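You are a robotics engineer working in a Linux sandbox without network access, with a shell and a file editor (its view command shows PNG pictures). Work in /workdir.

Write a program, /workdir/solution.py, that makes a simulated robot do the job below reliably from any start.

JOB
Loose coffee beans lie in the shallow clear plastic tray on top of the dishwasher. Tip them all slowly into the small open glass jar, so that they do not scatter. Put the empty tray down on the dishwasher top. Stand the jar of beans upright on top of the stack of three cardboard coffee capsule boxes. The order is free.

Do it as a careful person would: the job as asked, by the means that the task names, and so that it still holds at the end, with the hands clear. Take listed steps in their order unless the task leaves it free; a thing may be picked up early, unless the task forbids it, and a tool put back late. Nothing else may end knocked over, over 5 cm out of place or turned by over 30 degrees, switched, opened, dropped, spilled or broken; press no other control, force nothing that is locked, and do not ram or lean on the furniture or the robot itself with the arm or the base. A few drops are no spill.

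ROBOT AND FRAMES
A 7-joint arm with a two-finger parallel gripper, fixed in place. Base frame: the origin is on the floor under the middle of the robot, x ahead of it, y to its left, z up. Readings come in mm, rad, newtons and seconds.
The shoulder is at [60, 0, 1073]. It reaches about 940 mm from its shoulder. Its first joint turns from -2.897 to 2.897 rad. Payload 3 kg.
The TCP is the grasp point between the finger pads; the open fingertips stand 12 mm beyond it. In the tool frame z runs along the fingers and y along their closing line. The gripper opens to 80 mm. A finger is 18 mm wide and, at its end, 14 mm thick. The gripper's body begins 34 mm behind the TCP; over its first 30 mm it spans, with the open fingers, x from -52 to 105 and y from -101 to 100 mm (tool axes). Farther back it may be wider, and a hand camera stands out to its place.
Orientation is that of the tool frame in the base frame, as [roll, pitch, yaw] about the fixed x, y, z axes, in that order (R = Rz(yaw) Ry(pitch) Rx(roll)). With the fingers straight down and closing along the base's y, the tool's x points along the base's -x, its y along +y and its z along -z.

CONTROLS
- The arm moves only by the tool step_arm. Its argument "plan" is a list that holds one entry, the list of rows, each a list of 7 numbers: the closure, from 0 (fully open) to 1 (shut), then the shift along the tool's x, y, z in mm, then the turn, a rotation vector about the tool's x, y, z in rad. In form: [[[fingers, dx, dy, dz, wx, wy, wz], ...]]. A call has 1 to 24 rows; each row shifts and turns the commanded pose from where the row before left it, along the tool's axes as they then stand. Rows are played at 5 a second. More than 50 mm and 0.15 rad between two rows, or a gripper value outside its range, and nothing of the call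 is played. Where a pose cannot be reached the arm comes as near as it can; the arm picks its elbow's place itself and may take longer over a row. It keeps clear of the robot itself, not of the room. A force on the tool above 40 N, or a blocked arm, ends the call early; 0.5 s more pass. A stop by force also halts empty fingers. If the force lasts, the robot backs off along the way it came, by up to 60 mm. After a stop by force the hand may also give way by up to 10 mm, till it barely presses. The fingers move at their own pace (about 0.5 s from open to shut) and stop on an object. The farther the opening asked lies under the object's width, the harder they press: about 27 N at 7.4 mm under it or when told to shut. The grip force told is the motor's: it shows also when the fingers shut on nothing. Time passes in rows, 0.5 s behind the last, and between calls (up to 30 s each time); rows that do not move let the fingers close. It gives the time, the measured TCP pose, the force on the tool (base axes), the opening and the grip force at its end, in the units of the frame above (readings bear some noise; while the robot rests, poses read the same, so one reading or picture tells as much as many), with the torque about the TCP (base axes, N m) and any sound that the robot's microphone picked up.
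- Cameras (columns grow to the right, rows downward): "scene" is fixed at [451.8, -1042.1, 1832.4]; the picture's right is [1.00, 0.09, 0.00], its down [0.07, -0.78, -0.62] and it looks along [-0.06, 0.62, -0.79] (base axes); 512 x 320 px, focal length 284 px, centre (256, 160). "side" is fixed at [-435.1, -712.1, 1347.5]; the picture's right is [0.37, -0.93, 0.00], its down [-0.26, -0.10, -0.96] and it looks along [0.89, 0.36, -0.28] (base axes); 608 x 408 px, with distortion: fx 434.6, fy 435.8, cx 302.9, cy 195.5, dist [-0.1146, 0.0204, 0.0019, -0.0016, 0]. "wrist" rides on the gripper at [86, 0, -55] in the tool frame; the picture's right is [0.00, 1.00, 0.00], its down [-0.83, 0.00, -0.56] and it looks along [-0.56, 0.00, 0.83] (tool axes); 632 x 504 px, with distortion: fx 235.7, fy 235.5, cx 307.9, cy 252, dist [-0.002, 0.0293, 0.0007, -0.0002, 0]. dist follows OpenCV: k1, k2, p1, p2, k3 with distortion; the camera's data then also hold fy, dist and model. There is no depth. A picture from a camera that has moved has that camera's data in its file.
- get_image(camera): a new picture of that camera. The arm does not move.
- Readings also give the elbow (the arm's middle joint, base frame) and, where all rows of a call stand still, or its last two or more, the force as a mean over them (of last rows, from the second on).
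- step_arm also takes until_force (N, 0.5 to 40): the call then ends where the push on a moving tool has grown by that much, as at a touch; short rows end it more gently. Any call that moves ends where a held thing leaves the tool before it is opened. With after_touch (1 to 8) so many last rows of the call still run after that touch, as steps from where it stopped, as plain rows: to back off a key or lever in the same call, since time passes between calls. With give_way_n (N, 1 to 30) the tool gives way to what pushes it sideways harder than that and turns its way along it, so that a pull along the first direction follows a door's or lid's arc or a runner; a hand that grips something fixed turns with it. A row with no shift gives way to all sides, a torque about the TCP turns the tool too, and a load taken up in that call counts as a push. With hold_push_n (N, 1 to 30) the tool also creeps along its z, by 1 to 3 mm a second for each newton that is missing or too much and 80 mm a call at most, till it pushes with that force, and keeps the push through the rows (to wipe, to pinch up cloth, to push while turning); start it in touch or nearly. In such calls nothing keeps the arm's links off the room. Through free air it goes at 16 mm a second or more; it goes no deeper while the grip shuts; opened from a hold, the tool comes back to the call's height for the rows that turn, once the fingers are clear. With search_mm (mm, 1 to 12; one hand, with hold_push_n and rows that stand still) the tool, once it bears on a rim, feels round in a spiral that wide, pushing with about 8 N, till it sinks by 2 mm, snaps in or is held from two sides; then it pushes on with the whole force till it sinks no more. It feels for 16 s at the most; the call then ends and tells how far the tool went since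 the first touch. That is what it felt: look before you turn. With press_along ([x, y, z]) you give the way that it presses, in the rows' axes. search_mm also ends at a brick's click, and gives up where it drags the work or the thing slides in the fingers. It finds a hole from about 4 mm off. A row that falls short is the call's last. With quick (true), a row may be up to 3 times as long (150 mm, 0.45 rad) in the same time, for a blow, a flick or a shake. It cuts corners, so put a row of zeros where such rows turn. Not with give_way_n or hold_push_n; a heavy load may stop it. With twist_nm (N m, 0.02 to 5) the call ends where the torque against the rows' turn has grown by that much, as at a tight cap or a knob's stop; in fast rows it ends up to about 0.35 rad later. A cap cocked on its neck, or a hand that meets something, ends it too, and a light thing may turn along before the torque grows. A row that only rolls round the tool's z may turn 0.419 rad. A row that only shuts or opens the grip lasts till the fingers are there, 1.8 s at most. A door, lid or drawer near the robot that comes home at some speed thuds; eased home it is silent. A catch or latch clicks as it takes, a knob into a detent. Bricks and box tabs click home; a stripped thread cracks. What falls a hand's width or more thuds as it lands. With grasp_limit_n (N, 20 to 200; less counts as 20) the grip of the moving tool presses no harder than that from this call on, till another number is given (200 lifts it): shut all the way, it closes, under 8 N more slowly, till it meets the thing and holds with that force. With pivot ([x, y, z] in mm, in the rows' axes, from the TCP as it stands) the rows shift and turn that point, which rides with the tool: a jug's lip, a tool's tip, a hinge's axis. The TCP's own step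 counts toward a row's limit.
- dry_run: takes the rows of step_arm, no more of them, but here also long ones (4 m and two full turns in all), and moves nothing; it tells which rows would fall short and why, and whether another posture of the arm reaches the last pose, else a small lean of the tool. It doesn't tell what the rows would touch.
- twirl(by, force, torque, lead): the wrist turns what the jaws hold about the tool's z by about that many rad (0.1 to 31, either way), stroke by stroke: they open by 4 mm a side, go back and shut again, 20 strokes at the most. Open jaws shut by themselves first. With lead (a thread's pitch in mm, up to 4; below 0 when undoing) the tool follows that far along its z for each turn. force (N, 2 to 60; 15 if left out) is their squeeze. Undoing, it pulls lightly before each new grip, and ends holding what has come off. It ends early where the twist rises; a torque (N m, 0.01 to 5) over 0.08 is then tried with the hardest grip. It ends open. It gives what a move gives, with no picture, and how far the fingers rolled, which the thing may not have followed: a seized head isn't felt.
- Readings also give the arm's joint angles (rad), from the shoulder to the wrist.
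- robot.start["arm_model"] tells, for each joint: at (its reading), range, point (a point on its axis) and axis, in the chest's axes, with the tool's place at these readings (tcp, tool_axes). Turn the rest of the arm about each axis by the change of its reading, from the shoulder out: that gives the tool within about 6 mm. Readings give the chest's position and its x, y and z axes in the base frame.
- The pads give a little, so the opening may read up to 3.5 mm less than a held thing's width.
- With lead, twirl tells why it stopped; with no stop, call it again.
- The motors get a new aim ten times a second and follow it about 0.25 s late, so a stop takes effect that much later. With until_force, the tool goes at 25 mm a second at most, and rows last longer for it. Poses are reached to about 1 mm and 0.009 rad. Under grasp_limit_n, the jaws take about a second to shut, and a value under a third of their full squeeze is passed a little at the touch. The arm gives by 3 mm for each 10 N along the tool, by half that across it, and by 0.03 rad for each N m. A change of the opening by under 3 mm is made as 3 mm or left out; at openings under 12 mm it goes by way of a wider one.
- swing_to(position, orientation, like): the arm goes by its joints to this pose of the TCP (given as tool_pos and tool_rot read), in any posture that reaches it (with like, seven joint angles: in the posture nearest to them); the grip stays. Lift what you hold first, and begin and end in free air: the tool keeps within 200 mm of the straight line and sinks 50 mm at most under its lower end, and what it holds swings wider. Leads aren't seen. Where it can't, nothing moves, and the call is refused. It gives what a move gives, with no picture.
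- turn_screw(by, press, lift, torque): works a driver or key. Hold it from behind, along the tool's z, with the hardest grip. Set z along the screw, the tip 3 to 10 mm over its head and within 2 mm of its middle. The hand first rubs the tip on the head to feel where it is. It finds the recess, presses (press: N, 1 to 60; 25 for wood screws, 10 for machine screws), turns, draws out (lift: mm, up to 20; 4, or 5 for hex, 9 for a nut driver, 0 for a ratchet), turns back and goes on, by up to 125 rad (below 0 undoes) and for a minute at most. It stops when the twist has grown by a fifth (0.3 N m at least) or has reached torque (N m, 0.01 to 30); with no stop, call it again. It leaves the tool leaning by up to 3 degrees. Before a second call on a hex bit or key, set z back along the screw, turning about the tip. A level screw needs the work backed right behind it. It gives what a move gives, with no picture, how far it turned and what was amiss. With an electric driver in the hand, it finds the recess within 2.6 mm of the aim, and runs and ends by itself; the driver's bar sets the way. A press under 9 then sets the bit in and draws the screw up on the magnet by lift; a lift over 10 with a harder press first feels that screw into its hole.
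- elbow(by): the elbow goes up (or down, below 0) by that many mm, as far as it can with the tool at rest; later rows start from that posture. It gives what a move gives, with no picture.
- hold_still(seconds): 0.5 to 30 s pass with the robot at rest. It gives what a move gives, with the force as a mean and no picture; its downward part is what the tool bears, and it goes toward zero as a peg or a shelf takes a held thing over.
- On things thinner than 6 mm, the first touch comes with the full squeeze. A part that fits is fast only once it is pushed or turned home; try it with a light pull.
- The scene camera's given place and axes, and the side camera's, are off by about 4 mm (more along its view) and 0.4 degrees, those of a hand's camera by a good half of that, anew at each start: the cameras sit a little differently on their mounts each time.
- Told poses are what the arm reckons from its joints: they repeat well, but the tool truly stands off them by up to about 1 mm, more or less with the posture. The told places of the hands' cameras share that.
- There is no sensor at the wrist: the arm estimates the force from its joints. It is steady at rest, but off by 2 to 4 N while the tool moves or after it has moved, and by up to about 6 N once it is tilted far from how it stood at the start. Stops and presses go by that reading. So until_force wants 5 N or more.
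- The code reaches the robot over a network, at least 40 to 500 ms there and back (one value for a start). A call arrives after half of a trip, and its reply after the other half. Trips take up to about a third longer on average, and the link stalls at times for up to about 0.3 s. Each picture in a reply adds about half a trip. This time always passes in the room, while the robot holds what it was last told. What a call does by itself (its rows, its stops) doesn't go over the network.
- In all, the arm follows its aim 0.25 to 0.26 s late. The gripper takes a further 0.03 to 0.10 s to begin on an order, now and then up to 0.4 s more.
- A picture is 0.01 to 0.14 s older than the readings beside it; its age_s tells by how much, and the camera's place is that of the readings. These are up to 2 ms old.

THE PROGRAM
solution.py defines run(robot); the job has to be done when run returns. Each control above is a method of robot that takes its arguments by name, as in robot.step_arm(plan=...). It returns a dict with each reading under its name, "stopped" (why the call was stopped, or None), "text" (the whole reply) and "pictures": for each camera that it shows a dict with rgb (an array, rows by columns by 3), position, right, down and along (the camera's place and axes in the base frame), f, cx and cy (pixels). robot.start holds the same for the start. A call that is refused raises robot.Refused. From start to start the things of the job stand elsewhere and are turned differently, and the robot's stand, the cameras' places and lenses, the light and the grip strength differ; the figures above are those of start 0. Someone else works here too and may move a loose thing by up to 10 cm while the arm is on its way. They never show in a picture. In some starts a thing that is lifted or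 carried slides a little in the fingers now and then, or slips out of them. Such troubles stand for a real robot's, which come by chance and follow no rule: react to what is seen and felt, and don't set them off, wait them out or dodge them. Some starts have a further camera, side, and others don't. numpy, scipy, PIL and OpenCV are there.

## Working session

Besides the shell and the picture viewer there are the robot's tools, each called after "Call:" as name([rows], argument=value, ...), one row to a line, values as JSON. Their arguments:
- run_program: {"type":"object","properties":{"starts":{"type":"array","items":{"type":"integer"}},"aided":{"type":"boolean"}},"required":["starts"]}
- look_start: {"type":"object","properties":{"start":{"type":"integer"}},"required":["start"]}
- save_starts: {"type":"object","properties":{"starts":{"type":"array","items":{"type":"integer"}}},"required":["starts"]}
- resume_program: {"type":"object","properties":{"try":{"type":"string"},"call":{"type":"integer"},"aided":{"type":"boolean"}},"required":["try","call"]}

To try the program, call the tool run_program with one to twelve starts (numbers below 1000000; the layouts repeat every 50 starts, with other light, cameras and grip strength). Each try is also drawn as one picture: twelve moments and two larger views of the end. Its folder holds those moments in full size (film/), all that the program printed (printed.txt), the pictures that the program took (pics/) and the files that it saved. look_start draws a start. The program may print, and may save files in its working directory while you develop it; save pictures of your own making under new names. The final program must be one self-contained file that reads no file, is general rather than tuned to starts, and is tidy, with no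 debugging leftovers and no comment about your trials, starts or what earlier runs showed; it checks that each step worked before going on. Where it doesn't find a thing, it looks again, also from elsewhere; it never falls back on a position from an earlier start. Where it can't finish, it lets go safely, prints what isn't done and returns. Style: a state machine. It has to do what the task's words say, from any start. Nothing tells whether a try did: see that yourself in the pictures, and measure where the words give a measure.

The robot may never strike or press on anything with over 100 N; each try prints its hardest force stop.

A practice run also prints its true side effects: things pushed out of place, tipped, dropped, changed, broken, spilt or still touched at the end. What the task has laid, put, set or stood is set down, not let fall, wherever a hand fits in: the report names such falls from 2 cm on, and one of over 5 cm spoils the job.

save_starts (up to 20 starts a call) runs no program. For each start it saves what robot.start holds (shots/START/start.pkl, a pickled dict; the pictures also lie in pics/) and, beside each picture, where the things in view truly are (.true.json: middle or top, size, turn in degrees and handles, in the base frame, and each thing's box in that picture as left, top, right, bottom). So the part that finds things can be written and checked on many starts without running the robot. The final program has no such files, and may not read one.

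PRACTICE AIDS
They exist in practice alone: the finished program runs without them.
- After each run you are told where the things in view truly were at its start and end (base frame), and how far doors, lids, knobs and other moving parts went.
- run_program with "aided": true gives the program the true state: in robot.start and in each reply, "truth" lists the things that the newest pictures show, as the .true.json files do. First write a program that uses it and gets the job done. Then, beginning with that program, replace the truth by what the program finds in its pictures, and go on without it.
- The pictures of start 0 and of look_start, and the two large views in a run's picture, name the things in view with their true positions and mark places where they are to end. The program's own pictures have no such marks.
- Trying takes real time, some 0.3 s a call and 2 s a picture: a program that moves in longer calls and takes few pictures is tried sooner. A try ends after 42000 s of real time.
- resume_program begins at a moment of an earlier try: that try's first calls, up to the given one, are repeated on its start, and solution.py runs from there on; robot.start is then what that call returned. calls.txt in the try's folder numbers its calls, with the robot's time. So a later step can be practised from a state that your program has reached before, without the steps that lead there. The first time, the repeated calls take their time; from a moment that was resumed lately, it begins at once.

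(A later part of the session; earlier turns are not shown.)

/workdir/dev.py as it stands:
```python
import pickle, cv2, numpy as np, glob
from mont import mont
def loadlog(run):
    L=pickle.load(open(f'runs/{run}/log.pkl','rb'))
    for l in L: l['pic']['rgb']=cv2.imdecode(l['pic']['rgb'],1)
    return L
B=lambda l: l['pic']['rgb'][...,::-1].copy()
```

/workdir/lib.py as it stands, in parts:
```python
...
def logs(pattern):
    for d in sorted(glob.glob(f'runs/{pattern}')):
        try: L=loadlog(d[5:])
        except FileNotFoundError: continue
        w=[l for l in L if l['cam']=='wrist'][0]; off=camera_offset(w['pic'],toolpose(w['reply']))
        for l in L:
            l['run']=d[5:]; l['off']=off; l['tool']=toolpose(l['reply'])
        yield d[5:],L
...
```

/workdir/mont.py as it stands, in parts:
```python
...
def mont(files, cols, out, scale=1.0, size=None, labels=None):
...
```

```bash
cd /workdir && cat src/f_job.py src/dev_hook.py lib.py mont.py
```

```text
# ---------------------------------------------------------------- the job

class Kind:
    """What sets the tray and the jar apart in handling."""

    def __init__(self, name, lines, balls, block, opening, gaps, spin):
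        self.name, self.lines, self.balls, self.block = name, lines, balls, block
        self.opening, self.gaps, self.spin = opening, gaps, spin


TRAY = Kind("tray", TRAY_LINES, TRAY_BALLS, tray_block, 40.0, (3.0, 14.0), 8 * DEG)
JAR = Kind("jar", JAR_LINES, JAR_BALLS, jar_block, 80.0, (48.0, 64.0), 0.0)

SETBACKS = 14
SURVEY_SPOTS = ((150, 130), (130, -120), (240, 200), (90, 0), (220, -60))
TILT_STEPS = ((25, 3.0), (50, 3.0), (70, 3.0), (84, 1.5), (96, 0.7), (104, 0.7), (110, 0.7), (116, 0.7), (124, 1.0))


class Job:
    """The state machine. Each state is a method that returns the next state, or None at the end."""

    def __init__(self, robot):
        self.arm = Arm(robot)
        self.kin = Kinematics(robot.start)
        self.room = None
        self.stack_seen = False
        self.places = {}        # where the tray and the jar were last seen standing
        self.poured = False
        self.stacked = False
        self.jar_moves = 0
        self.plan = None
        self.load = None        # the kind of thing in the fingers
        self.grip = None        # the tool's pose in that thing's frame
        self.trail = []         # the poses that it has been carried through

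    def run(self):
        state, setbacks = self.decide, 0
        while state:
            try:
                state = state()
            except (Stuck, self.arm.robot.Refused) as trouble:
                print(f"{state.__name__}: {trouble}")
                setbacks += 1
                self.let_go()
                state = self.decide if setbacks < SETBACKS else None
        if not self.poured:
            print("not done: the beans are not all in the jar")
        if not self.stacked:
            print("not done: the jar is not on the stack")

    # ---- states

    def decide(self):
        if self.room is None:
            return self.find_room
        if not self.stack_seen:
            return self.find_stack
        if TRAY not in self.places or JAR not in self.places:
            return self.survey
        return self.plan_stacking if self.poured else self.plan_pouring

    def find_room(self):
        top, score = find_top([self.arm.look(), *self.arm.look_round()])
        if score < 4:
            self.arm.line(turn("z", -0.3) @ self.arm.pose)
            raise Stuck("the dishwasher is not in sight")
        self.room = Room(self.kin, top)
        top, score = fit_top([self.view(self.room.spot(150, 0), 500)], top)
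        self.room = Room(self.kin, top) if score > 0.35 else None
        if self.room is None:
            raise Stuck("the edges of the dishwasher top are not where they seemed")
        return self.decide

    def find_stack(self):
        for offset in ((-110, 0, 0), (-170, -60, 0), (-80, 60, 0)):
            picture = self.view(self.room.stack @ shift(offset), 260)
            chart = Chart(self.room.stack, (-200, 160, -180, 180), 3.0)
            score, stack = locate([picture], BOX_LINES, chart, np.arange(-44, 45, 4) * DEG)[0]
            if score > 0.4:
                self.room.stack, self.stack_seen = stack, True
                return self.decide
        raise Stuck("the stack of boxes is not in sight")

    def survey(self):
        chart = Chart(self.room.top, (-80, 460, -380, 380), 2.0)
        self.places, pictures, tried = {}, [], []
        for spot in SURVEY_SPOTS:
            pictures = pictures[-1:] + [self.view(self.room.spot(*spot), 370)]
            if len(pictures) < 2:
                continue
            for kind, yaws in ((TRAY, np.arange(0, 180, 4) * DEG), (JAR, np.zeros(1))):
                if kind not in self.places:
                    self.confirm(kind, locate(pictures, kind.lines, chart, yaws, 5))
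            if len(self.places) == 2:
                return self.decide
        raise Stuck(f"the {'jar' if TRAY in self.places else 'tray'} is not found")

    def plan_pouring(self):
        tray, jar = self.places[TRAY], self.places[JAR]
        here = pour_plans(self.room, jar, tray)
        if (not here or here[0]["margin"] < 0.75) and self.jar_moves < 3:
            options = [(pour_plans(self.room, spot, tray)[:1], spot) for spot in pouring_spots(self.room, tray)]
            for worth, spot in sorted(((p[0]["worth"], s) for p, s in options if p), key=lambda o: -o[0]):
                if here and worth < here[0]["worth"] + 0.2:
                    break
                for self.plan in jar_plans(self.room, jar, spot, [tray_block(tray)])[:1]:
                    return self.move_jar
        if not here:
            raise Stuck("there is no way to pour from here")
        self.plan = here[0]
        return self.fetch_tray

    def move_jar(self):
        self.pick_up(JAR)
        self.carry(self.plan["carry"][1:-1])
        self.set_down(self.plan["carry"][-1])
        self.jar_moves += 1
        return self.decide

    def fetch_tray(self):
        self.pick_up(TRAY)
        self.carry(self.plan["carry"][1:])
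        return self.pour

    def pour(self):
        way, side, last = self.plan["way"], self.plan["side"], 0.0
        for tilt, rate in TILT_STEPS:
            tilts = np.linspace(last, tilt, int(np.ceil((tilt - last) / rate)) + 1)[1:] * DEG
            picture = self.advance([tipped(self.places[JAR], way, side, t) for t in tilts])
            last = tilt
        self.poured = True
        return self.put_tray_down

    def put_tray_down(self):
        way, side, jar = self.plan["way"], self.plan["side"], self.places[JAR]
        self.advance([tipped(jar, way, side, t) for t in np.linspace(FULL_TILT, 0, 25)[1:]])
        self.trail = self.trail[-1:]
        plans = tray_rests(self.room, self.trail[-1], self.grip, jar, self.arm.joints)
        if not plans:
            raise Stuck("there is no free place for the tray within reach")
        self.carry(plans[0]["carry"][1:-1])
        self.set_down(plans[0]["carry"][-1])
        self.places = {}
        return self.decide

    def plan_stacking(self):
        goal = self.room.stack @ shift(-12, 0, 0)
        plans = jar_plans(self.room, self.places[JAR], goal, [tray_block(self.places[TRAY])])
        if not plans:
            raise Stuck("there is no way to bring the jar to the stack")
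        self.plan = plans[0]
        return self.stack_jar

    def stack_jar(self):
        self.pick_up(JAR)
        self.carry(self.plan["carry"][1:-1])
        self.set_down(self.plan["carry"][-1])
        self.stacked = True
        self.view(self.room.stack @ shift(-150, 0, 0), 260)

    # ---- moving the empty hand

    def obstacles(self, but=None):
        return [kind.block(pose) for kind, pose in self.places.items() if kind is not but]

    def travel(self, goal, posture):
        """Bring the empty hand to the goal, over the things that are in the way."""
        arm, best = self.arm, None
        for height in (0, 180, 260, 350, 430):
            ends = np.array([shift(0, 0, max(0, TOP_Z + height - p[2, 3])) @ p for p in (arm.pose, goal)])
            q = self.kin.solve(ends, np.array([arm.joints, posture]), 20)[0]
            middle = self.kin.forward(np.linspace(*q, int(np.abs(q[1] - q[0]).max() / 0.12) + 2))[0]
            path = smooth([arm.pose, *middle, goal], 40, 0.13)
            margin = self.room.ease([path], arm.joints, self.obstacles(), OPEN_HAND_BALLS)[0][0]
            if best is None or margin > best[0] + 0.1:
                best = margin, path
            if margin > 0.8:
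                break
        if not arm.play(best[1]):
            raise Stuck("the arm did not get to its goal")

    def view(self, place, distance):
        """A picture of the place from above."""
        turns = [hand(yaw * DEG, pitch * DEG) for yaw in range(0, 360, 15) for pitch in (20, 35)]
        poses = np.array([shift(place[:3, 3] + distance * UP) @ t @ shift(-EYE) for t in turns])
        margin, q = self.room.ease(poses[:, None], None, self.obstacles(), OPEN_HAND_BALLS)
        k = np.argmax(np.minimum(margin, AMPLE) - 0.1 * np.abs(q[:, 0] - self.arm.joints).sum(axis=1)
                      - 0.4 * (np.arange(len(poses)) % 2))
        self.travel(poses[k], q[k, 0])
        return self.arm.look()

    def confirm(self, kind, candidates):
        """Look closely at the likely places of a thing till it is seen at one."""
        for _, pose in candidates:
            balls = carried(pose[None], kind.balls)
            if self.room.inside(pose) < 0 or block_gap(balls, self.room.appliances + self.obstacles())[0] < -25:
                continue
            pose, score = refit(self.view(pose, 240), kind.lines, pose, 10, kind.spin)
            if score > 0.5:
                self.places[kind] = pose
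                return

    # ---- handling

    def pick_up(self, kind):
        arm, pose, grip = self.arm, self.plan["start"], self.plan["grip"]
        arm.closure = 1 - kind.opening / 80
        self.travel(shift(0, 0, HOVER) @ pose @ grip, self.plan["posture"])
        for look in range(5):
            seen, score = refit(arm.look(), kind.lines, pose, 12, kind.spin)
            moved, pose = apart(seen, pose)[0], seen
            if score < 0.45 or look == 4:
                raise Stuck(f"the {kind.name} is no longer where it was")
            if look and moved < 2:
                break
            arm.line(shift(0, 0, HOVER) @ pose @ grip)
        self.places[kind] = pose
        if not arm.line(pose @ grip, step=13, until_force=12):
            raise Stuck(f"the hand met something on its way down to the {kind.name}")
        seen, score = refit(arm.look(), kind.lines, pose, 8, kind.spin / 2)
        if apart(seen, pose)[0] > 5:
            raise Stuck(f"the {kind.name} moved under the hand")
        arm.open_to(0)
        if not kind.gaps[0] < arm.gap < kind.gaps[1]:
            raise Stuck(f"the fingers missed the {kind.name}")
        self.load, self.grip, self.trail = kind, grip, [pose]
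        del self.places[kind]
        self.advance(between(pose, shift(0, 0, LOW) @ pose, 8, 1))

    def carry(self, poses):
        poses = smooth([self.trail[-1], *poses], 20, 0.08)
        for part in np.array_split(np.array(poses), 1 + len(poses) // 10):
            self.advance(part)

    def advance(self, poses):
        """Move the held thing through the poses, then check that it is still held as it was."""
        arm, kind = self.arm, self.load
        arrived = arm.play([pose @ self.grip for pose in poses])
        here = arm.pose @ inverse(self.grip)
        self.trail += list(poses[:1 + np.argmin([np.dot(apart(p, here), (1, 100)) for p in poses])])
        if not kind.gaps[0] < arm.gap < kind.gaps[1]:
            self.load = None
            raise Stuck(f"the {kind.name} slipped out of the fingers")
        picture = arm.look()
        seen, score = fit_held(picture, kind, arm.pose, self.grip)
        slide, swing = apart(seen, arm.pose @ inverse(self.plan["grip"]))
        self.grip = inverse(seen) @ arm.pose
        if (slide > 9 or swing > 8 * DEG) and self.trail[-1][2, 3] < TOP_Z + 200:
            raise Stuck(f"the {kind.name} slid in the fingers")
        if not arrived:
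            raise Stuck(f"the arm was stopped while carrying the {kind.name}")
        return picture

    def set_down(self, pose):
        """Lower the held thing until it stands at the pose, open the fingers and lift them off."""
        arm, kind, goal = self.arm, self.load, pose @ self.grip
        arm.line(shift(0, 0, min(10, max(0, arm.pose[2, 3] - goal[2, 3]))) @ goal, step=10)
        for _ in range(2):
            if arm.line(shift(0, 0, -2) @ goal, step=3, until_force=6) or arm.pose[2, 3] < goal[2, 3] + 2:
                break
        held = kind.gaps[0] < arm.gap
        self.load = None
        self.release(kind.opening)
        seen, score = refit(arm.look(), kind.lines, pose, 12, kind.spin)
        if not held or score < 0.45:
            raise Stuck(f"the {kind.name} does not stand where it was put")
        self.places[kind] = seen

    def release(self, opening):
        self.arm.open_to(max(opening, self.arm.gap))
        self.arm.line(shift(0, 0, HOVER) @ self.arm.pose, step=15)

    def let_go(self):
        """After a setback: take what is held back to a free place, set it down and clear the hand."""
        try:
            if self.load:
                way = [self.arm.pose @ inverse(self.grip), *self.trail[::-1]]
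                way = way[:1 + next((k for k, pose in enumerate(way) if self.can_rest(pose)), len(way))]
                self.arm.play([pose @ self.grip for pose in smooth(way, 20, 0.07)])
                self.set_down(flat(*way[-1][:2, 3], heading(way[-1])))
            elif self.arm.pose[2, 3] < TOP_Z + 100:
                self.release(40)
        except (Stuck, self.arm.robot.Refused) as trouble:
            print(f"let_go: {trouble}")
        self.places = {}

    def can_rest(self, pose):
        rest = flat(*pose[:2, 3], heading(pose))
        return (pose[2, 2] > np.cos(12 * DEG) and pose[2, 3] < TOP_Z + HIGH + 10 and self.room.inside(rest) > 45
                and self.room.load_ease([[rest]], self.load.balls, self.obstacles())[0] > 0.6)


def run(robot):
    Job(robot).run()
import pickle,glob,json,time
for f in ('a_head','b_kin','e_see','c_arm','d_plan','f_job'):
    exec(compile(open(f'/workdir/src/{f}.py').read(),f,'exec'))
from dev import loadlog,B
from mont import mont
def toolpose(r):
    p=shift(r['tool_pos']); p[:3,:3]=Rotation.from_euler('xyz',r['tool_rot']).as_matrix(); return p
def shot(s):
    st=pickle.load(open(f'shots/{s}/start.pkl','rb')); T={}
    for f in glob.glob(f'shots/{s}/pics/*.true.json'):
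        j=json.load(open(f)); 
        for t in (j if isinstance(j,list) else j['things']):
            if 'size' in t: T[t['name']]=t
    return st,T
def truetop(T):
    D=T['dishwasher top']; return flat(*D['top'][:2],(D['yaw']+90)*DEG)@shift(-120,0,0)
SHOTS=sorted(int(d.split('/')[1]) for d in glob.glob('shots/*/start.pkl'))
def draw(im,pic,P,col=(0,0,255),k=1):
    for u,v in pic.project(P).reshape(-1,2):
        if abs(u)<2000 and abs(v)<2000: cv2.circle(im,(int(round((u+.5)*k-.5)),int(round((v+.5)*k-.5))),1,col,-1)
def logs(pattern):
    for d in sorted(glob.glob(f'runs/{pattern}')):
        try: L=loadlog(d[5:])
        except FileNotFoundError: continue
        w=[l for l in L if l['cam']=='wrist'][0]; off=camera_offset(w['pic'],toolpose(w['reply']))
        for l in L:
            l['run']=d[5:]; l['off']=off; l['tool']=toolpose(l['reply'])
        yield d[5:],L
def picof(l,hide=True):
    if l['cam']!='wrist': return Picture(l['pic'])
    p=Picture(l['pic'],l['tool'][:3,:3]@l['off'])
    if hide: p.hide_hand(l['tool'],l['reply']['finger_gap'])
    return p
def truejar(T): c=T['yoghurt jar']['centre']; return flat(c[0],c[1],0,c[2]-35)
def truetray(T): c=T['food box']['centre']; return flat(c[0],c[1],T['food box']['yaw']*DEG,c[2]-30)
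def plot(curves,xs,lo,hi,w=600,h=400,title=''):
    im=np.full((h,w,3),30,np.uint8); X=lambda x:int((x-xs[0])/(xs[-1]-xs[0])*(w-1)); Y=lambda y:int((hi-y)/(hi-lo)*(h-1))
    for x in np.arange(np.ceil(xs[0]),xs[-1]+.1,2): cv2.line(im,(X(x),0),(X(x),h),(60,60,60)); cv2.putText(im,'%g'%x,(X(x),h-4),0,.35,(200,200,200))
    cv2.line(im,(0,Y(0)),(w,Y(0)),(120,120,120)); rng=np.random.default_rng(1)
    for c in curves: cv2.polylines(im,[np.array([(X(x),Y(y)) for x,y in zip(xs,np.nan_to_num(c))],np.int32)],False,tuple(int(v) for v in rng.integers(90,255,3)),1,cv2.LINE_AA)
    cv2.putText(im,title+' range %g..%g'%(lo,hi),(5,30),0,.5,(255,255,255)); return im
np.set_printoptions(suppress=True,precision=2,linewidth=160)
import sys, cv2, numpy as np
def mont(files, cols, out, scale=1.0, size=None, labels=None):
    ims=[]
    for i,f in enumerate(files):
        im=cv2.imread(f) if isinstance(f,str) else f.copy()
        if size: im=cv2.resize(im,size,interpolation=cv2.INTER_AREA if size[0]<im.shape[1] else cv2.INTER_CUBIC)
        elif scale!=1: im=cv2.resize(im,None,fx=scale,fy=scale,interpolation=cv2.INTER_AREA if scale<1 else cv2.INTER_CUBIC)
        lab=labels[i] if labels else (f[-28:] if isinstance(f,str) else '')
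        cv2.putText(im,str(lab),(3,14),0,0.45,(0,255,255),1)
        ims.append(im)
    h=max(i.shape[0] for i in ims); w=max(i.shape[1] for i in ims)
    rows=(len(ims)+cols-1)//cols
    M=np.zeros((rows*h,cols*w,3),np.uint8)
    for i,im in enumerate(ims):
        M[i//cols*h:i//cols*h+im.shape[0], i%cols*w:i%cols*w+im.shape[1]]=im
    cv2.imwrite(out,M)
if __name__=='__main__':
    mont(sys.argv[4:],int(sys.argv[2]),sys.argv[1],float(sys.argv[3]))
```

```bash
cd /workdir && cat dev_hook.py dev.py; ls runs; ls runs/012_start0; cat runs/012_start0/printed.txt | head -60
```

```text
# ======== development only
import pickle, sys, traceback
class Spy:
    def __init__(s,robot):
        s.r=robot; s.start=robot.start; s.Refused=robot.Refused; s.T={}; s.log=[]; s.n=0; s.job=None; s.reply=robot.start; s.note(robot.start); s.notes=[]
        for c,p in robot.start['pictures'].items(): s.keep(c,p,'start')
    def tag(s):
        f=sys._getframe(); names=[]
        while f:
            if isinstance(f.f_locals.get('self'),Job) and f.f_code.co_name not in('run','__init__'): names.append(f.f_code.co_name+(str(f.f_locals.get('tilt','')) if f.f_code.co_name=='pour' else ''))
            f=f.f_back
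        return '/'.join(names[::-1])
    def keep(s,c,p,tag):
        q=dict(p); q['rgb']=cv2.imencode('.png',p['rgb'])[1]; j=s.job
        s.log.append(dict(name=tag,cam=c,pic=q,truth=dict(s.T),reply={k:s.reply.get(k) for k in ('tool_pos','tool_rot','finger_gap','joint angles','time_s','grip_force','contact_force')},call=s.n,
            load=j and j.load and j.load.name,grip=j and j.grip,plangrip=j and j.plan and j.plan['grip'],places=j and {k.name:v for k,v in j.places.items()},top=j and j.room and j.room.top))
    def note(s,r):
        for t in r.get('truth') or []:
            if 'size' in t: s.T[t['name']]=t
    def __getattr__(s,k):
        def f(**kw):
            r=getattr(s.r,k)(**kw); s.n+=1; s.note(r); tag=s.tag()
            if 'tool_pos' in r: s.reply=r
            s.notes.append((s.n,k,tag,{a:b for a,b in r.items() if a not in('pictures','text','truth')}))
            if r.get('stopped') and 'as was asked' not in r['stopped']: print(' stop',s.n,tag,r['stopped'][:60])
            for c,p in r.get('pictures',{}).items(): s.keep(c,p,tag)
            return r
        return f
def true_pose(kind):
    t=SPY.T['food box' if kind in(TRAY,TRAY_LINES) else 'yoghurt jar']; h=t['size'][2]/2
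    return t,h
def run(robot):
    global SPY,fit_held,refit
    SPY=spy=Spy(robot)
    if HELP and spy.T:
        def fit_held(picture,kind,tool,grip):
            t,h=true_pose(kind); P=tool@inverse(grip); d=np.array(t['centre'])-apply(P,[0,0,h])
            return (shift(d)@P if np.linalg.norm(d)>2 else P),1.0
        real=refit
        def refit(picture,lines,pose,reach,spin=0.0):
            seen,score=real(picture,lines,pose,reach,spin); t,h=true_pose(lines)
            P=flat(*t['centre'][:2],heading(pose),t['centre'][2]-h)
            if spin: P=P@turn('z',wrap(2*(t['yaw']*DEG-heading(pose)))/2)
            there=apart(P,pose)[0]<reach*1.3 and t['tilt']<5
            if there and (score<0.5 or apart(P,seen)[0]>3) or not there and score>0.45: print(' ?',spy.n,spy.tag(),there,'%.2f %.1f'%(score,apart(P,seen)[0]))
            return (P,1.0) if there else (seen,0.0)
    try:
        spy.job=Job(spy); spy.job.run()
    except Exception: print(traceback.format_exc()[-600:])
    finally:
        pickle.dump(spy.log,open('log.pkl','wb')); pickle.dump(spy.notes,open('notes.pkl','wb'))
import pickle, cv2, numpy as np, glob
from mont import mont
def loadlog(run):
    L=pickle.load(open(f'runs/{run}/log.pkl','rb'))
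    for l in L: l['pic']['rgb']=cv2.imdecode(l['pic']['rgb'],1)
    return L
B=lambda l: l['pic']['rgb'][...,::-1].copy()
004_start0
005_start29
006_start29
007_start0
007_start13
007_start2
008_start0
009_start0
010_start0
010_start13
010_start17
010_start2
010_start25
010_start3
010_start32
010_start40
011_start54
011_start55
012_start0
012_start13
012_start2
012_start56
012_start57
012_start58
012_start59
012_start60
calls.txt
film
film.png
log.pkl
notes.pkl
pics
printed.txt
solution.py
 ? 78 stack_jar/pick_up True 0.48 0.3
```

```bash
cd /workdir && python3 -c "
from lib import *
for run,L in logs('012_start2'):
    for i,l in enumerate(L): print(i,l['name'],l['cam'],l['call'],round(l['reply']['finger_gap'],1),l['load'], list(l['truth'].keys()) if isinstance(l['truth'],dict) else type(l['truth']))
print(L[10]['truth'])
"
```

```text
0 start scene 0 80.0 None ['food box', 'yoghurt jar', 'dishwasher top', 'sealed box of medium roast capsules']
1 start wrist 0 80.0 None ['food box', 'yoghurt jar', 'dishwasher top', 'sealed box of medium roast capsules']
2 start side 0 80.0 None ['food box', 'yoghurt jar', 'dishwasher top', 'sealed box of medium roast capsules']
3 find_room wrist 1 80.0 None ['food box', 'yoghurt jar', 'dishwasher top', 'sealed box of medium roast capsules']
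4 find_room scene 2 80.0 None ['food box', 'yoghurt jar', 'dishwasher top', 'sealed box of medium roast capsules']
5 find_room side 3 80.0 None ['food box', 'yoghurt jar', 'dishwasher top', 'sealed box of medium roast capsules']
6 find_room/view wrist 6 80.0 None ['food box', 'yoghurt jar', 'dishwasher top', 'sealed box of medium roast capsules', 'coffee machine', 'water tank lid']
7 find_stack/view wrist 8 80.0 None ['food box', 'yoghurt jar', 'dishwasher top', 'sealed box of medium roast capsules', 'coffee machine', 'water tank lid', 'coffee machine plug', 'dishwasher plug', 'kettle plug', 'sealed box of mild roast capsules', 'sealed box of dark roast capsules']
8 survey/view wrist 10 80.0 None ['food box', 'yoghurt jar', 'dishwasher top', 'sealed box of medium roast capsules', 'coffee machine', 'water tank lid', 'coffee machine plug', 'dishwasher plug', 'kettle plug', 'sealed box of mild roast capsules', 'sealed box of dark roast capsules', 'coffee machine water tank']
9 survey/view wrist 12 80.0 None ['food box', 'yoghurt jar', 'dishwasher top', 'sealed box of medium roast capsules', 'coffee machine', 'water tank lid', 'coffee machine plug', 'dishwasher plug', 'kettle plug', 'sealed box of mild roast capsules', 'sealed box of dark roast capsules', 'coffee machine water tank', 'glass kettle', 'kettle base']
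10 survey/confirm/view wrist 14 80.0 None ['food box', 'yoghurt jar', 'dishwasher top', 'sealed box of medium roast capsules', 'coffee machine', 'water tank lid', 'coffee machine plug', 'dishwasher plug', 'kettle plug', 'sealed box of mild roast capsules', 'sealed box of dark roast capsules', 'coffee machine water tank', 'glass kettle', 'kettle base']
11 survey/confirm/view wrist 16 80.0 None ['food box', 'yoghurt jar', 'dishwasher top', 'sealed box of medium roast capsules', 'coffee machine', 'water tank lid', 'coffee machine plug', 'dishwasher plug', 'kettle plug', 'sealed box of mild roast capsules', 'sealed box of dark roast capsules', 'coffee machine water tank', 'glass kettle', 'kettle base']
12 move_jar/pick_up wrist 19 80.0 None ['food box', 'yoghurt jar', 'dishwasher top', 'sealed box of medium roast capsules', 'coffee machine', 'water tank lid', 'coffee machine plug', 'dishwasher plug', 'kettle plug', 'sealed box of mild roast capsules', 'sealed box of dark roast capsules', 'coffee machine water tank', 'glass kettle', 'kettle base']
13 move_jar/pick_up wrist 21 80.0 None ['food box', 'yoghurt jar', 'dishwasher top', 'sealed box of medium roast capsules', 'coffee machine', 'water tank lid', 'coffee machine plug', 'dishwasher plug', 'kettle plug', 'sealed box of mild roast capsules', 'sealed box of dark roast capsules', 'coffee machine water tank', 'glass kettle', 'kettle base']
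14 move_jar/pick_up wrist 23 80.0 None ['food box', 'yoghurt jar', 'dishwasher top', 'sealed box of medium roast capsules', 'coffee machine', 'water tank lid', 'coffee machine plug', 'dishwasher plug', 'kettle plug', 'sealed box of mild roast capsules', 'sealed box of dark roast capsules', 'coffee machine water tank', 'glass kettle', 'kettle base']
15 move_jar/pick_up/advance wrist 26 60.0 jar ['food box', 'yoghurt jar', 'dishwasher top', 'sealed box of medium roast capsules', 'coffee machine', 'water tank lid', 'coffee machine plug', 'dishwasher plug', 'kettle plug', 'sealed box of mild roast capsules', 'sealed box of dark roast capsules', 'coffee machine water tank', 'glass kettle', 'kettle base']
16 move_jar/carry/advance wrist 28 60.0 jar ['food box', 'yoghurt jar', 'dishwasher top', 'sealed box of medium roast capsules', 'coffee machine', 'water tank lid', 'coffee machine plug', 'dishwasher plug', 'kettle plug', 'sealed box of mild roast capsules', 'sealed box of dark roast capsules', 'coffee machine water tank', 'glass kettle', 'kettle base']
17 move_jar/carry/advance wrist 30 58.9 jar ['food box', 'yoghurt jar', 'dishwasher top', 'sealed box of medium roast capsules', 'coffee machine', 'water tank lid', 'coffee machine plug', 'dishwasher plug', 'kettle plug', 'sealed box of mild roast capsules', 'sealed box of dark roast capsules', 'coffee machine water tank', 'glass kettle', 'kettle base']
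18 let_go/set_down wrist 35 80.0 None ['food box', 'yoghurt jar', 'dishwasher top', 'sealed box of medium roast capsules', 'coffee machine', 'water tank lid', 'coffee machine plug', 'dishwasher plug', 'kettle plug', 'sealed box of mild roast capsules', 'sealed box of dark roast capsules', 'coffee machine water tank', 'glass kettle', 'kettle base']
19 survey/view wrist 37 80.0 None ['food box', 'yoghurt jar', 'dishwasher top', 'sealed box of medium roast capsules', 'coffee machine', 'water tank lid', 'coffee machine plug', 'dishwasher plug', 'kettle plug', 'sealed box of mild roast capsules', 'sealed box of dark roast capsules', 'coffee machine water tank', 'glass kettle', 'kettle base']
20 survey/view wrist 39 80.0 None ['food box', 'yoghurt jar', 'dishwasher top', 'sealed box of medium roast capsules', 'coffee machine', 'water tank lid', 'coffee machine plug', 'dishwasher plug', 'kettle plug', 'sealed box of mild roast capsules', 'sealed box of dark roast capsules', 'coffee machine water tank', 'glass kettle', 'kettle base']
21 survey/confirm/view wrist 41 80.0 None ['food box', 'yoghurt jar', 'dishwasher top', 'sealed box of medium roast capsules', 'coffee machine', 'water tank lid', 'coffee machine plug', 'dishwasher plug', 'kettle plug', 'sealed box of mild roast capsules', 'sealed box of dark roast capsules', 'coffee machine water tank', 'glass kettle', 'kettle base']
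22 survey/confirm/view wrist 43 80.0 None ['food box', 'yoghurt jar', 'dishwasher top', 'sealed box of medium roast capsules', 'coffee machine', 'water tank lid', 'coffee machine plug', 'dishwasher plug', 'kettle plug', 'sealed box of mild roast capsules', 'sealed box of dark roast capsules', 'coffee machine water tank', 'glass kettle', 'kettle base']
23 fetch_tray/pick_up wrist 45 40.0 None ['food box', 'yoghurt jar', 'dishwasher top', 'sealed box of medium roast capsules', 'coffee machine', 'water tank lid', 'coffee machine plug', 'dishwasher plug', 'kettle plug', 'sealed box of mild roast capsules', 'sealed box of dark roast capsules', 'coffee machine water tank', 'glass kettle', 'kettle base']
24 fetch_tray/pick_up wrist 47 40.0 None ['food box', 'yoghurt jar', 'dishwasher top', 'sealed box of medium roast capsules', 'coffee machine', 'water tank lid', 'coffee machine plug', 'dishwasher plug', 'kettle plug', 'sealed box of mild roast capsules', 'sealed box of dark roast capsules', 'coffee machine water tank', 'glass kettle', 'kettle base']
25 fetch_tray/pick_up wrist 49 40.0 None ['food box', 'yoghurt jar', 'dishwasher top', 'sealed box of medium roast capsules', 'coffee machine', 'water tank lid', 'coffee machine plug', 'dishwasher plug', 'kettle plug', 'sealed box of mild roast capsules', 'sealed box of dark roast capsules', 'coffee machine water tank', 'glass kettle', 'kettle base']
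26 fetch_tray/pick_up/advance wrist 52 7.5 tray ['food box', 'yoghurt jar', 'dishwasher top', 'sealed box of medium roast capsules', 'coffee machine', 'water tank lid', 'coffee machine plug', 'dishwasher plug', 'kettle plug', 'sealed box of mild roast capsules', 'sealed box of dark roast capsules', 'coffee machine water tank', 'glass kettle', 'kettle base']
27 fetch_tray/carry/advance wrist 54 7.5 tray ['food box', 'yoghurt jar', 'dishwasher top', 'sealed box of medium roast capsules', 'coffee machine', 'water tank lid', 'coffee machine plug', 'dishwasher plug', 'kettle plug', 'sealed box of mild roast capsules', 'sealed box of dark roast capsules', 'coffee machine water tank', 'glass kettle', 'kettle base']
28 fetch_tray/carry/advance wrist 56 7.5 tray ['food box', 'yoghurt jar', 'dishwasher top', 'sealed box of medium roast capsules', 'coffee machine', 'water tank lid', 'coffee machine plug', 'dishwasher plug', 'kettle plug', 'sealed box of mild roast capsules', 'sealed box of dark roast capsules', 'coffee machine water tank', 'glass kettle', 'kettle base']
29 fetch_tray/carry/advance wrist 58 7.5 tray ['food box', 'yoghurt jar', 'dishwasher top', 'sealed box of medium roast capsules', 'coffee machine', 'water tank lid', 'coffee machine plug', 'dishwasher plug', 'kettle plug', 'sealed box of mild roast capsules', 'sealed box of dark roast capsules', 'coffee machine water tank', 'glass kettle', 'kettle base']
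30 pour25/advance wrist 60 7.5 tray ['food box', 'yoghurt jar', 'dishwasher top', 'sealed box of medium roast capsules', 'coffee machine', 'water tank lid', 'coffee machine plug', 'dishwasher plug', 'kettle plug', 'sealed box of mild roast capsules', 'sealed box of dark roast capsules', 'coffee machine water tank', 'glass kettle', 'kettle base']
31 pour50/advance wrist 62 7.5 tray ['food box', 'yoghurt jar', 'dishwasher top', 'sealed box of medium roast capsules', 'coffee machine', 'water tank lid', 'coffee machine plug', 'dishwasher plug', 'kettle plug', 'sealed box of mild roast capsules', 'sealed box of dark roast capsules', 'coffee machine water tank', 'glass kettle', 'kettle base']
32 pour70/advance wrist 64 7.5 tray ['food box', 'yoghurt jar', 'dishwasher top', 'sealed box of medium roast capsules', 'coffee machine', 'water tank lid', 'coffee machine plug', 'dishwasher plug', 'kettle plug', 'sealed box of mild roast capsules', 'sealed box of dark roast capsules', 'coffee machine water tank', 'glass kettle', 'kettle base']
33 pour84/advance wrist 66 7.5 tray ['food box', 'yoghurt jar', 'dishwasher top', 'sealed box of medium roast capsules', 'coffee machine', 'water tank lid', 'coffee machine plug', 'dishwasher plug', 'kettle plug', 'sealed box of mild roast capsules', 'sealed box of dark roast capsules', 'coffee machine water tank', 'glass kettle', 'kettle base']
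34 pour96/advance wrist 68 7.5 tray ['food box', 'yoghurt jar', 'dishwasher top', 'sealed box of medium roast capsules', 'coffee machine', 'water tank lid', 'coffee machine plug', 'dishwasher plug', 'kettle plug', 'sealed box of mild roast capsules', 'sealed box of dark roast capsules', 'coffee machine water tank', 'glass kettle', 'kettle base']
35 pour104/advance wrist 70 7.5 tray ['food box', 'yoghurt jar', 'dishwasher top', 'sealed box of medium roast capsules', 'coffee machine', 'water tank lid', 'coffee machine plug', 'dishwasher plug', 'kettle plug', 'sealed box of mild roast capsules', 'sealed box of dark roast capsules', 'coffee machine water tank', 'glass kettle', 'kettle base']
36 pour110/advance wrist 72 7.5 tray ['food box', 'yoghurt jar', 'dishwasher top', 'sealed box of medium roast capsules', 'coffee machine', 'water tank lid', 'coffee machine plug', 'dishwasher plug', 'kettle plug', 'sealed box of mild roast capsules', 'sealed box of dark roast capsules', 'coffee machine water tank', 'glass kettle', 'kettle base']
37 pour116/advance wrist 74 7.5 tray ['food box', 'yoghurt jar', 'dishwasher top', 'sealed box of medium roast capsules', 'coffee machine', 'water tank lid', 'coffee machine plug', 'dishwasher plug', 'kettle plug', 'sealed box of mild roast capsules', 'sealed box of dark roast capsules', 'coffee machine water tank', 'glass kettle', 'kettle base']
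38 pour124/advance wrist 76 7.5 tray ['food box', 'yoghurt jar', 'dishwasher top', 'sealed box of medium roast capsules', 'coffee machine', 'water tank lid', 'coffee machine plug', 'dishwasher plug', 'kettle plug', 'sealed box of mild roast capsules', 'sealed box of dark roast capsules', 'coffee machine water tank', 'glass kettle', 'kettle base']
39 put_tray_down/advance wrist 78 7.5 tray ['food box', 'yoghurt jar', 'dishwasher top', 'sealed box of medium roast capsules', 'coffee machine', 'water tank lid', 'coffee machine plug', 'dishwasher plug', 'kettle plug', 'sealed box of mild roast capsules', 'sealed box of dark roast capsules', 'coffee machine water tank', 'glass kettle', 'kettle base']
40 put_tray_down/carry/advance wrist 80 7.5 tray ['food box', 'yoghurt jar', 'dishwasher top', 'sealed box of medium roast capsules', 'coffee machine', 'water tank lid', 'coffee machine plug', 'dishwasher plug', 'kettle plug', 'sealed box of mild roast capsules', 'sealed box of dark roast capsules', 'coffee machine water tank', 'glass kettle', 'kettle base']
41 put_tray_down/carry/advance wrist 82 7.5 tray ['food box', 'yoghurt jar', 'dishwasher top', 'sealed box of medium roast capsules', 'coffee machine', 'water tank lid', 'coffee machine plug', 'dishwasher plug', 'kettle plug', 'sealed box of mild roast capsules', 'sealed box of dark roast capsules', 'coffee machine water tank', 'glass kettle', 'kettle base']
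42 put_tray_down/set_down wrist 87 40.6 None ['food box', 'yoghurt jar', 'dishwasher top', 'sealed box of medium roast capsules', 'coffee machine', 'water tank lid', 'coffee machine plug', 'dishwasher plug', 'kettle plug', 'sealed box of mild roast capsules', 'sealed box of dark roast capsules', 'coffee machine water tank', 'glass kettle', 'kettle base']
43 survey/view wrist 89 40.6 None ['food box', 'yoghurt jar', 'dishwasher top', 'sealed box of medium roast capsules', 'coffee machine', 'water tank lid', 'coffee machine plug', 'dishwasher plug', 'kettle plug', 'sealed box of mild roast capsules', 'sealed box of dark roast capsules', 'coffee machine water tank', 'glass kettle', 'kettle base']
44 survey/view wrist 92 40.6 None ['food box', 'yoghurt jar', 'dishwasher top', 'sealed box of medium roast capsules', 'coffee machine', 'water tank lid', 'coffee machine plug', 'dishwasher plug', 'kettle plug', 'sealed box of mild roast capsules', 'sealed box of dark roast capsules', 'coffee machine water tank', 'glass kettle', 'kettle base']
45 survey/confirm/view wrist 94 40.6 None ['food box', 'yoghurt jar', 'dishwasher top', 'sealed box of medium roast capsules', 'coffee machine', 'water tank lid', 'coffee machine plug', 'dishwasher plug', 'kettle plug', 'sealed box of mild roast capsules', 'sealed box of dark roast capsules', 'coffee machine water tank', 'glass kettle', 'kettle base']
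46 survey/confirm/view wrist 96 40.6 None ['food box', 'yoghurt jar', 'dishwasher top', 'sealed box of medium roast capsules', 'coffee machine', 'water tank lid', 'coffee machine plug', 'dishwasher plug', 'kettle plug', 'sealed box of mild roast capsules', 'sealed box of dark roast capsules', 'coffee machine water tank', 'glass kettle', 'kettle base']
47 stack_jar/pick_up wrist 98 80.0 None ['food box', 'yoghurt jar', 'dishwasher top', 'sealed box of medium roast capsules', 'coffee machine', 'water tank lid', 'coffee machine plug', 'dishwasher plug', 'kettle plug', 'sealed box of mild roast capsules', 'sealed box of dark roast capsules', 'coffee machine water tank', 'glass kettle', 'kettle base']
48 stack_jar/pick_up wrist 100 80.0 None ['food box', 'yoghurt jar', 'dishwasher top', 'sealed box of medium roast capsules', 'coffee machine', 'water tank lid', 'coffee machine plug', 'dishwasher plug', 'kettle plug', 'sealed box of mild roast capsules', 'sealed box of dark roast capsules', 'coffee machine water tank', 'glass kettle', 'kettle base']
49 stack_jar/pick_up wrist 102 80.0 None ['food box', 'yoghurt jar', 'dishwasher top', 'sealed box of medium roast capsules', 'coffee machine', 'water tank lid', 'coffee machine plug', 'dishwasher plug', 'kettle plug', 'sealed box of mild roast capsules', 'sealed box of dark roast capsules', 'coffee machine water tank', 'glass kettle', 'kettle base']
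50 stack_jar/pick_up/advance wrist 105 59.2 jar ['food box', 'yoghurt jar', 'dishwasher top', 'sealed box of medium roast capsules', 'coffee machine', 'water tank lid', 'coffee machine plug', 'dishwasher plug', 'kettle plug', 'sealed box of mild roast capsules', 'sealed box of dark roast capsules', 'coffee machine water tank', 'glass kettle', 'kettle base']
51 stack_jar/carry/advance wrist 107 58.6 jar ['food box', 'yoghurt jar', 'dishwasher top', 'sealed box of medium roast capsules', 'coffee machine', 'water tank lid', 'coffee machine plug', 'dishwasher plug', 'kettle plug', 'sealed box of mild roast capsules', 'sealed box of dark roast capsules', 'coffee machine water tank', 'glass kettle', 'kettle base']
52 stack_jar/carry/advance wrist 109 58.6 jar ['food box', 'yoghurt jar', 'dishwasher top', 'sealed box of medium roast capsules', 'coffee machine', 'water tank lid', 'coffee machine plug', 'dishwasher plug', 'kettle plug', 'sealed box of mild roast capsules', 'sealed box of dark roast capsules', 'coffee machine water tank', 'glass kettle', 'kettle base']
53 stack_jar/carry/advance wrist 111 58.6 jar ['food box', 'yoghurt jar', 'dishwasher top', 'sealed box of medium roast capsules', 'coffee machine', 'water tank lid', 'coffee machine plug', 'dishwasher plug', 'kettle plug', 'sealed box of mild roast capsules', 'sealed box of dark roast capsules', 'coffee machine water tank', 'glass kettle', 'kettle base']
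54 stack_jar/carry/advance wrist 113 58.6 jar ['food box', 'yoghurt jar', 'dishwasher top', 'sealed box of medium roast capsules', 'coffee machine', 'water tank lid', 'coffee machine plug', 'dishwasher plug', 'kettle plug', 'sealed box of mild roast capsules', 'sealed box of dark roast capsules', 'coffee machine water tank', 'glass kettle', 'kettle base']
55 stack_jar/carry/advance wrist 115 58.6 jar ['food box', 'yoghurt jar', 'dishwasher top', 'sealed box of medium roast capsules', 'coffee machine', 'water tank lid', 'coffee machine plug', 'dishwasher plug', 'kettle plug', 'sealed box of mild roast capsules', 'sealed box of dark roast capsules', 'coffee machine water tank', 'glass kettle', 'kettle base']
56 stack_jar/set_down wrist 120 79.8 None ['food box', 'yoghurt jar', 'dishwasher top', 'sealed box of medium roast capsules', 'coffee machine', 'water tank lid', 'coffee machine plug', 'dishwasher plug', 'kettle plug', 'sealed box of mild roast capsules', 'sealed box of dark roast capsules', 'coffee machine water tank', 'glass kettle', 'kettle base']
57 stack_jar/view wrist 122 79.8 None ['food box', 'yoghurt jar', 'dishwasher top', 'sealed box of medium roast capsules', 'coffee machine', 'water tank lid', 'coffee machine plug', 'dishwasher plug', 'kettle plug', 'sealed box of mild roast capsules', 'sealed box of dark roast capsules', 'coffee machine water tank', 'glass kettle', 'kettle base']
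{'food box': {'name': 'food box', 'centre': [298.0, -683.0, 880.0], 'size': [162.0, 90.0, 61.0], 'yaw': -153.0, 'tilt': 0, 'foot_top_z': [850.0, 911.0]}, 'yoghurt jar': {'name': 'yoghurt jar', 'centre': [440.0, -346.0, 885.0], 'size': [60.0, 60.0, 70.0], 'yaw': -120.0, 'tilt': 0, 'foot_top_z': [850.0, 920.0]}, 'dishwasher top': {'name': 'dishwasher top', 'top': [335.0, -540.0, 850.0], 'size': [520.0, 200.0], 'yaw': -90.0}, 'sealed box of medium roast capsules': {'name': 'sealed box of medium roast capsules', 'centre': [738.0, -317.0, 1072.0], 'size': [94.0, 125.0, 89.0], 'yaw': -90.0, 'tilt': 0, 'foot_top_z': [1028.0, 1117.0]}, 'coffee machine': {'name': 'coffee machine', 'centre': [619.0, -551.0, 973.0], 'size': [104.0, 330.0, 246.0], 'yaw': -97.0, 'tilt': 0, 'foot_top_z': [850.0, 1096.0]}, 'water tank lid': {'name': 'water tank lid', 'centre': [734.0, -566.0, 1093.0], 'size': [92.0, 92.0, 22.0], 'yaw': -90.0, 'tilt': 0, 'foot_top_z': [1082.0, 1104.0]}, 'coffee machine plug': {'name': 'coffee machine plug', 'centre': [845.0, -299.0, 1121.0], 'size': [38.0, 38.0, 46.0], 'yaw': -90.0, 'tilt': 90, 'foot_top_z': [1102.0, 1140.0]}, 'dishwasher plug': {'name': 'dishwasher plug', 'centre': [845.0, -374.0, 1121.0], 'size': [38.0, 38.0, 46.0], 'yaw': -90.0, 'tilt': 90, 'foot_top_z': [1102.0, 1140.0]}, 'kettle plug': {'name': 'kettle plug', 'centre': [845.0, -448.0, 1121.0], 'size': [40.0, 40.0, 45.0], 'yaw': -90.0, 'tilt': 90, 'foot_top_z': [1101.0, 1141.0]}, 'sealed box of mild roast capsules': {'name': 'sealed box of mild roast capsules', 'centre': [738.0, -319.0, 983.0], 'size': [94.0, 125.0, 89.0], 'yaw': -89.0, 'tilt': 0, 'foot_top_z': [939.0, 1028.0]}, 'sealed box of dark roast capsules': {'name': 'sealed box of dark roast capsules', 'centre': [738.0, -317.0, 894.0], 'size':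 [94.0, 125.0, 89.0], 'yaw': -89.0, 'tilt': 0, 'foot_top_z': [850.0, 939.0]}, 'coffee machine water tank': {'name': 'coffee machine water tank', 'centre': [734.0, -566.0, 977.0], 'size': [89.0, 89.0, 222.0], 'yaw': -90.0, 'tilt': 0, 'foot_top_z': [866.0, 1088.0]}, 'glass kettle': {'name': 'glass kettle', 'centre': [551.0, -711.0, 973.0], 'size': [226.0, 153.0, 214.0], 'yaw': 132.0, 'tilt': 0, 'foot_top_z': [866.0, 1080.0], 'handles': [[487.0, -641.0, 1001.0]]}, 'kettle base': {'name': 'kettle base', 'centre': [575.0, -738.0, 861.0], 'size': [176.0, 176.0, 23.0], 'yaw': 132.0, 'tilt': 0, 'foot_top_z': [850.0, 873.0]}}
```

```bash
cd /workdir && python3 -c "
from lib import *
for run,L in logs('012_start2'):
    idx=[13,14,15,17,48,49,50,55,56]
    mont([B(L[i]) for i in idx],3,'v/a.png',labels=[str(i)+L[i]['name'] for i in idx])
    idx=[24,25,26,30,31,32,33,35,38]
    mont([B(L[i]) for i in idx],3,'v/b.png',labels=[str(i)+L[i]['name'] for i in idx])
"
```

```text
(no output)
```

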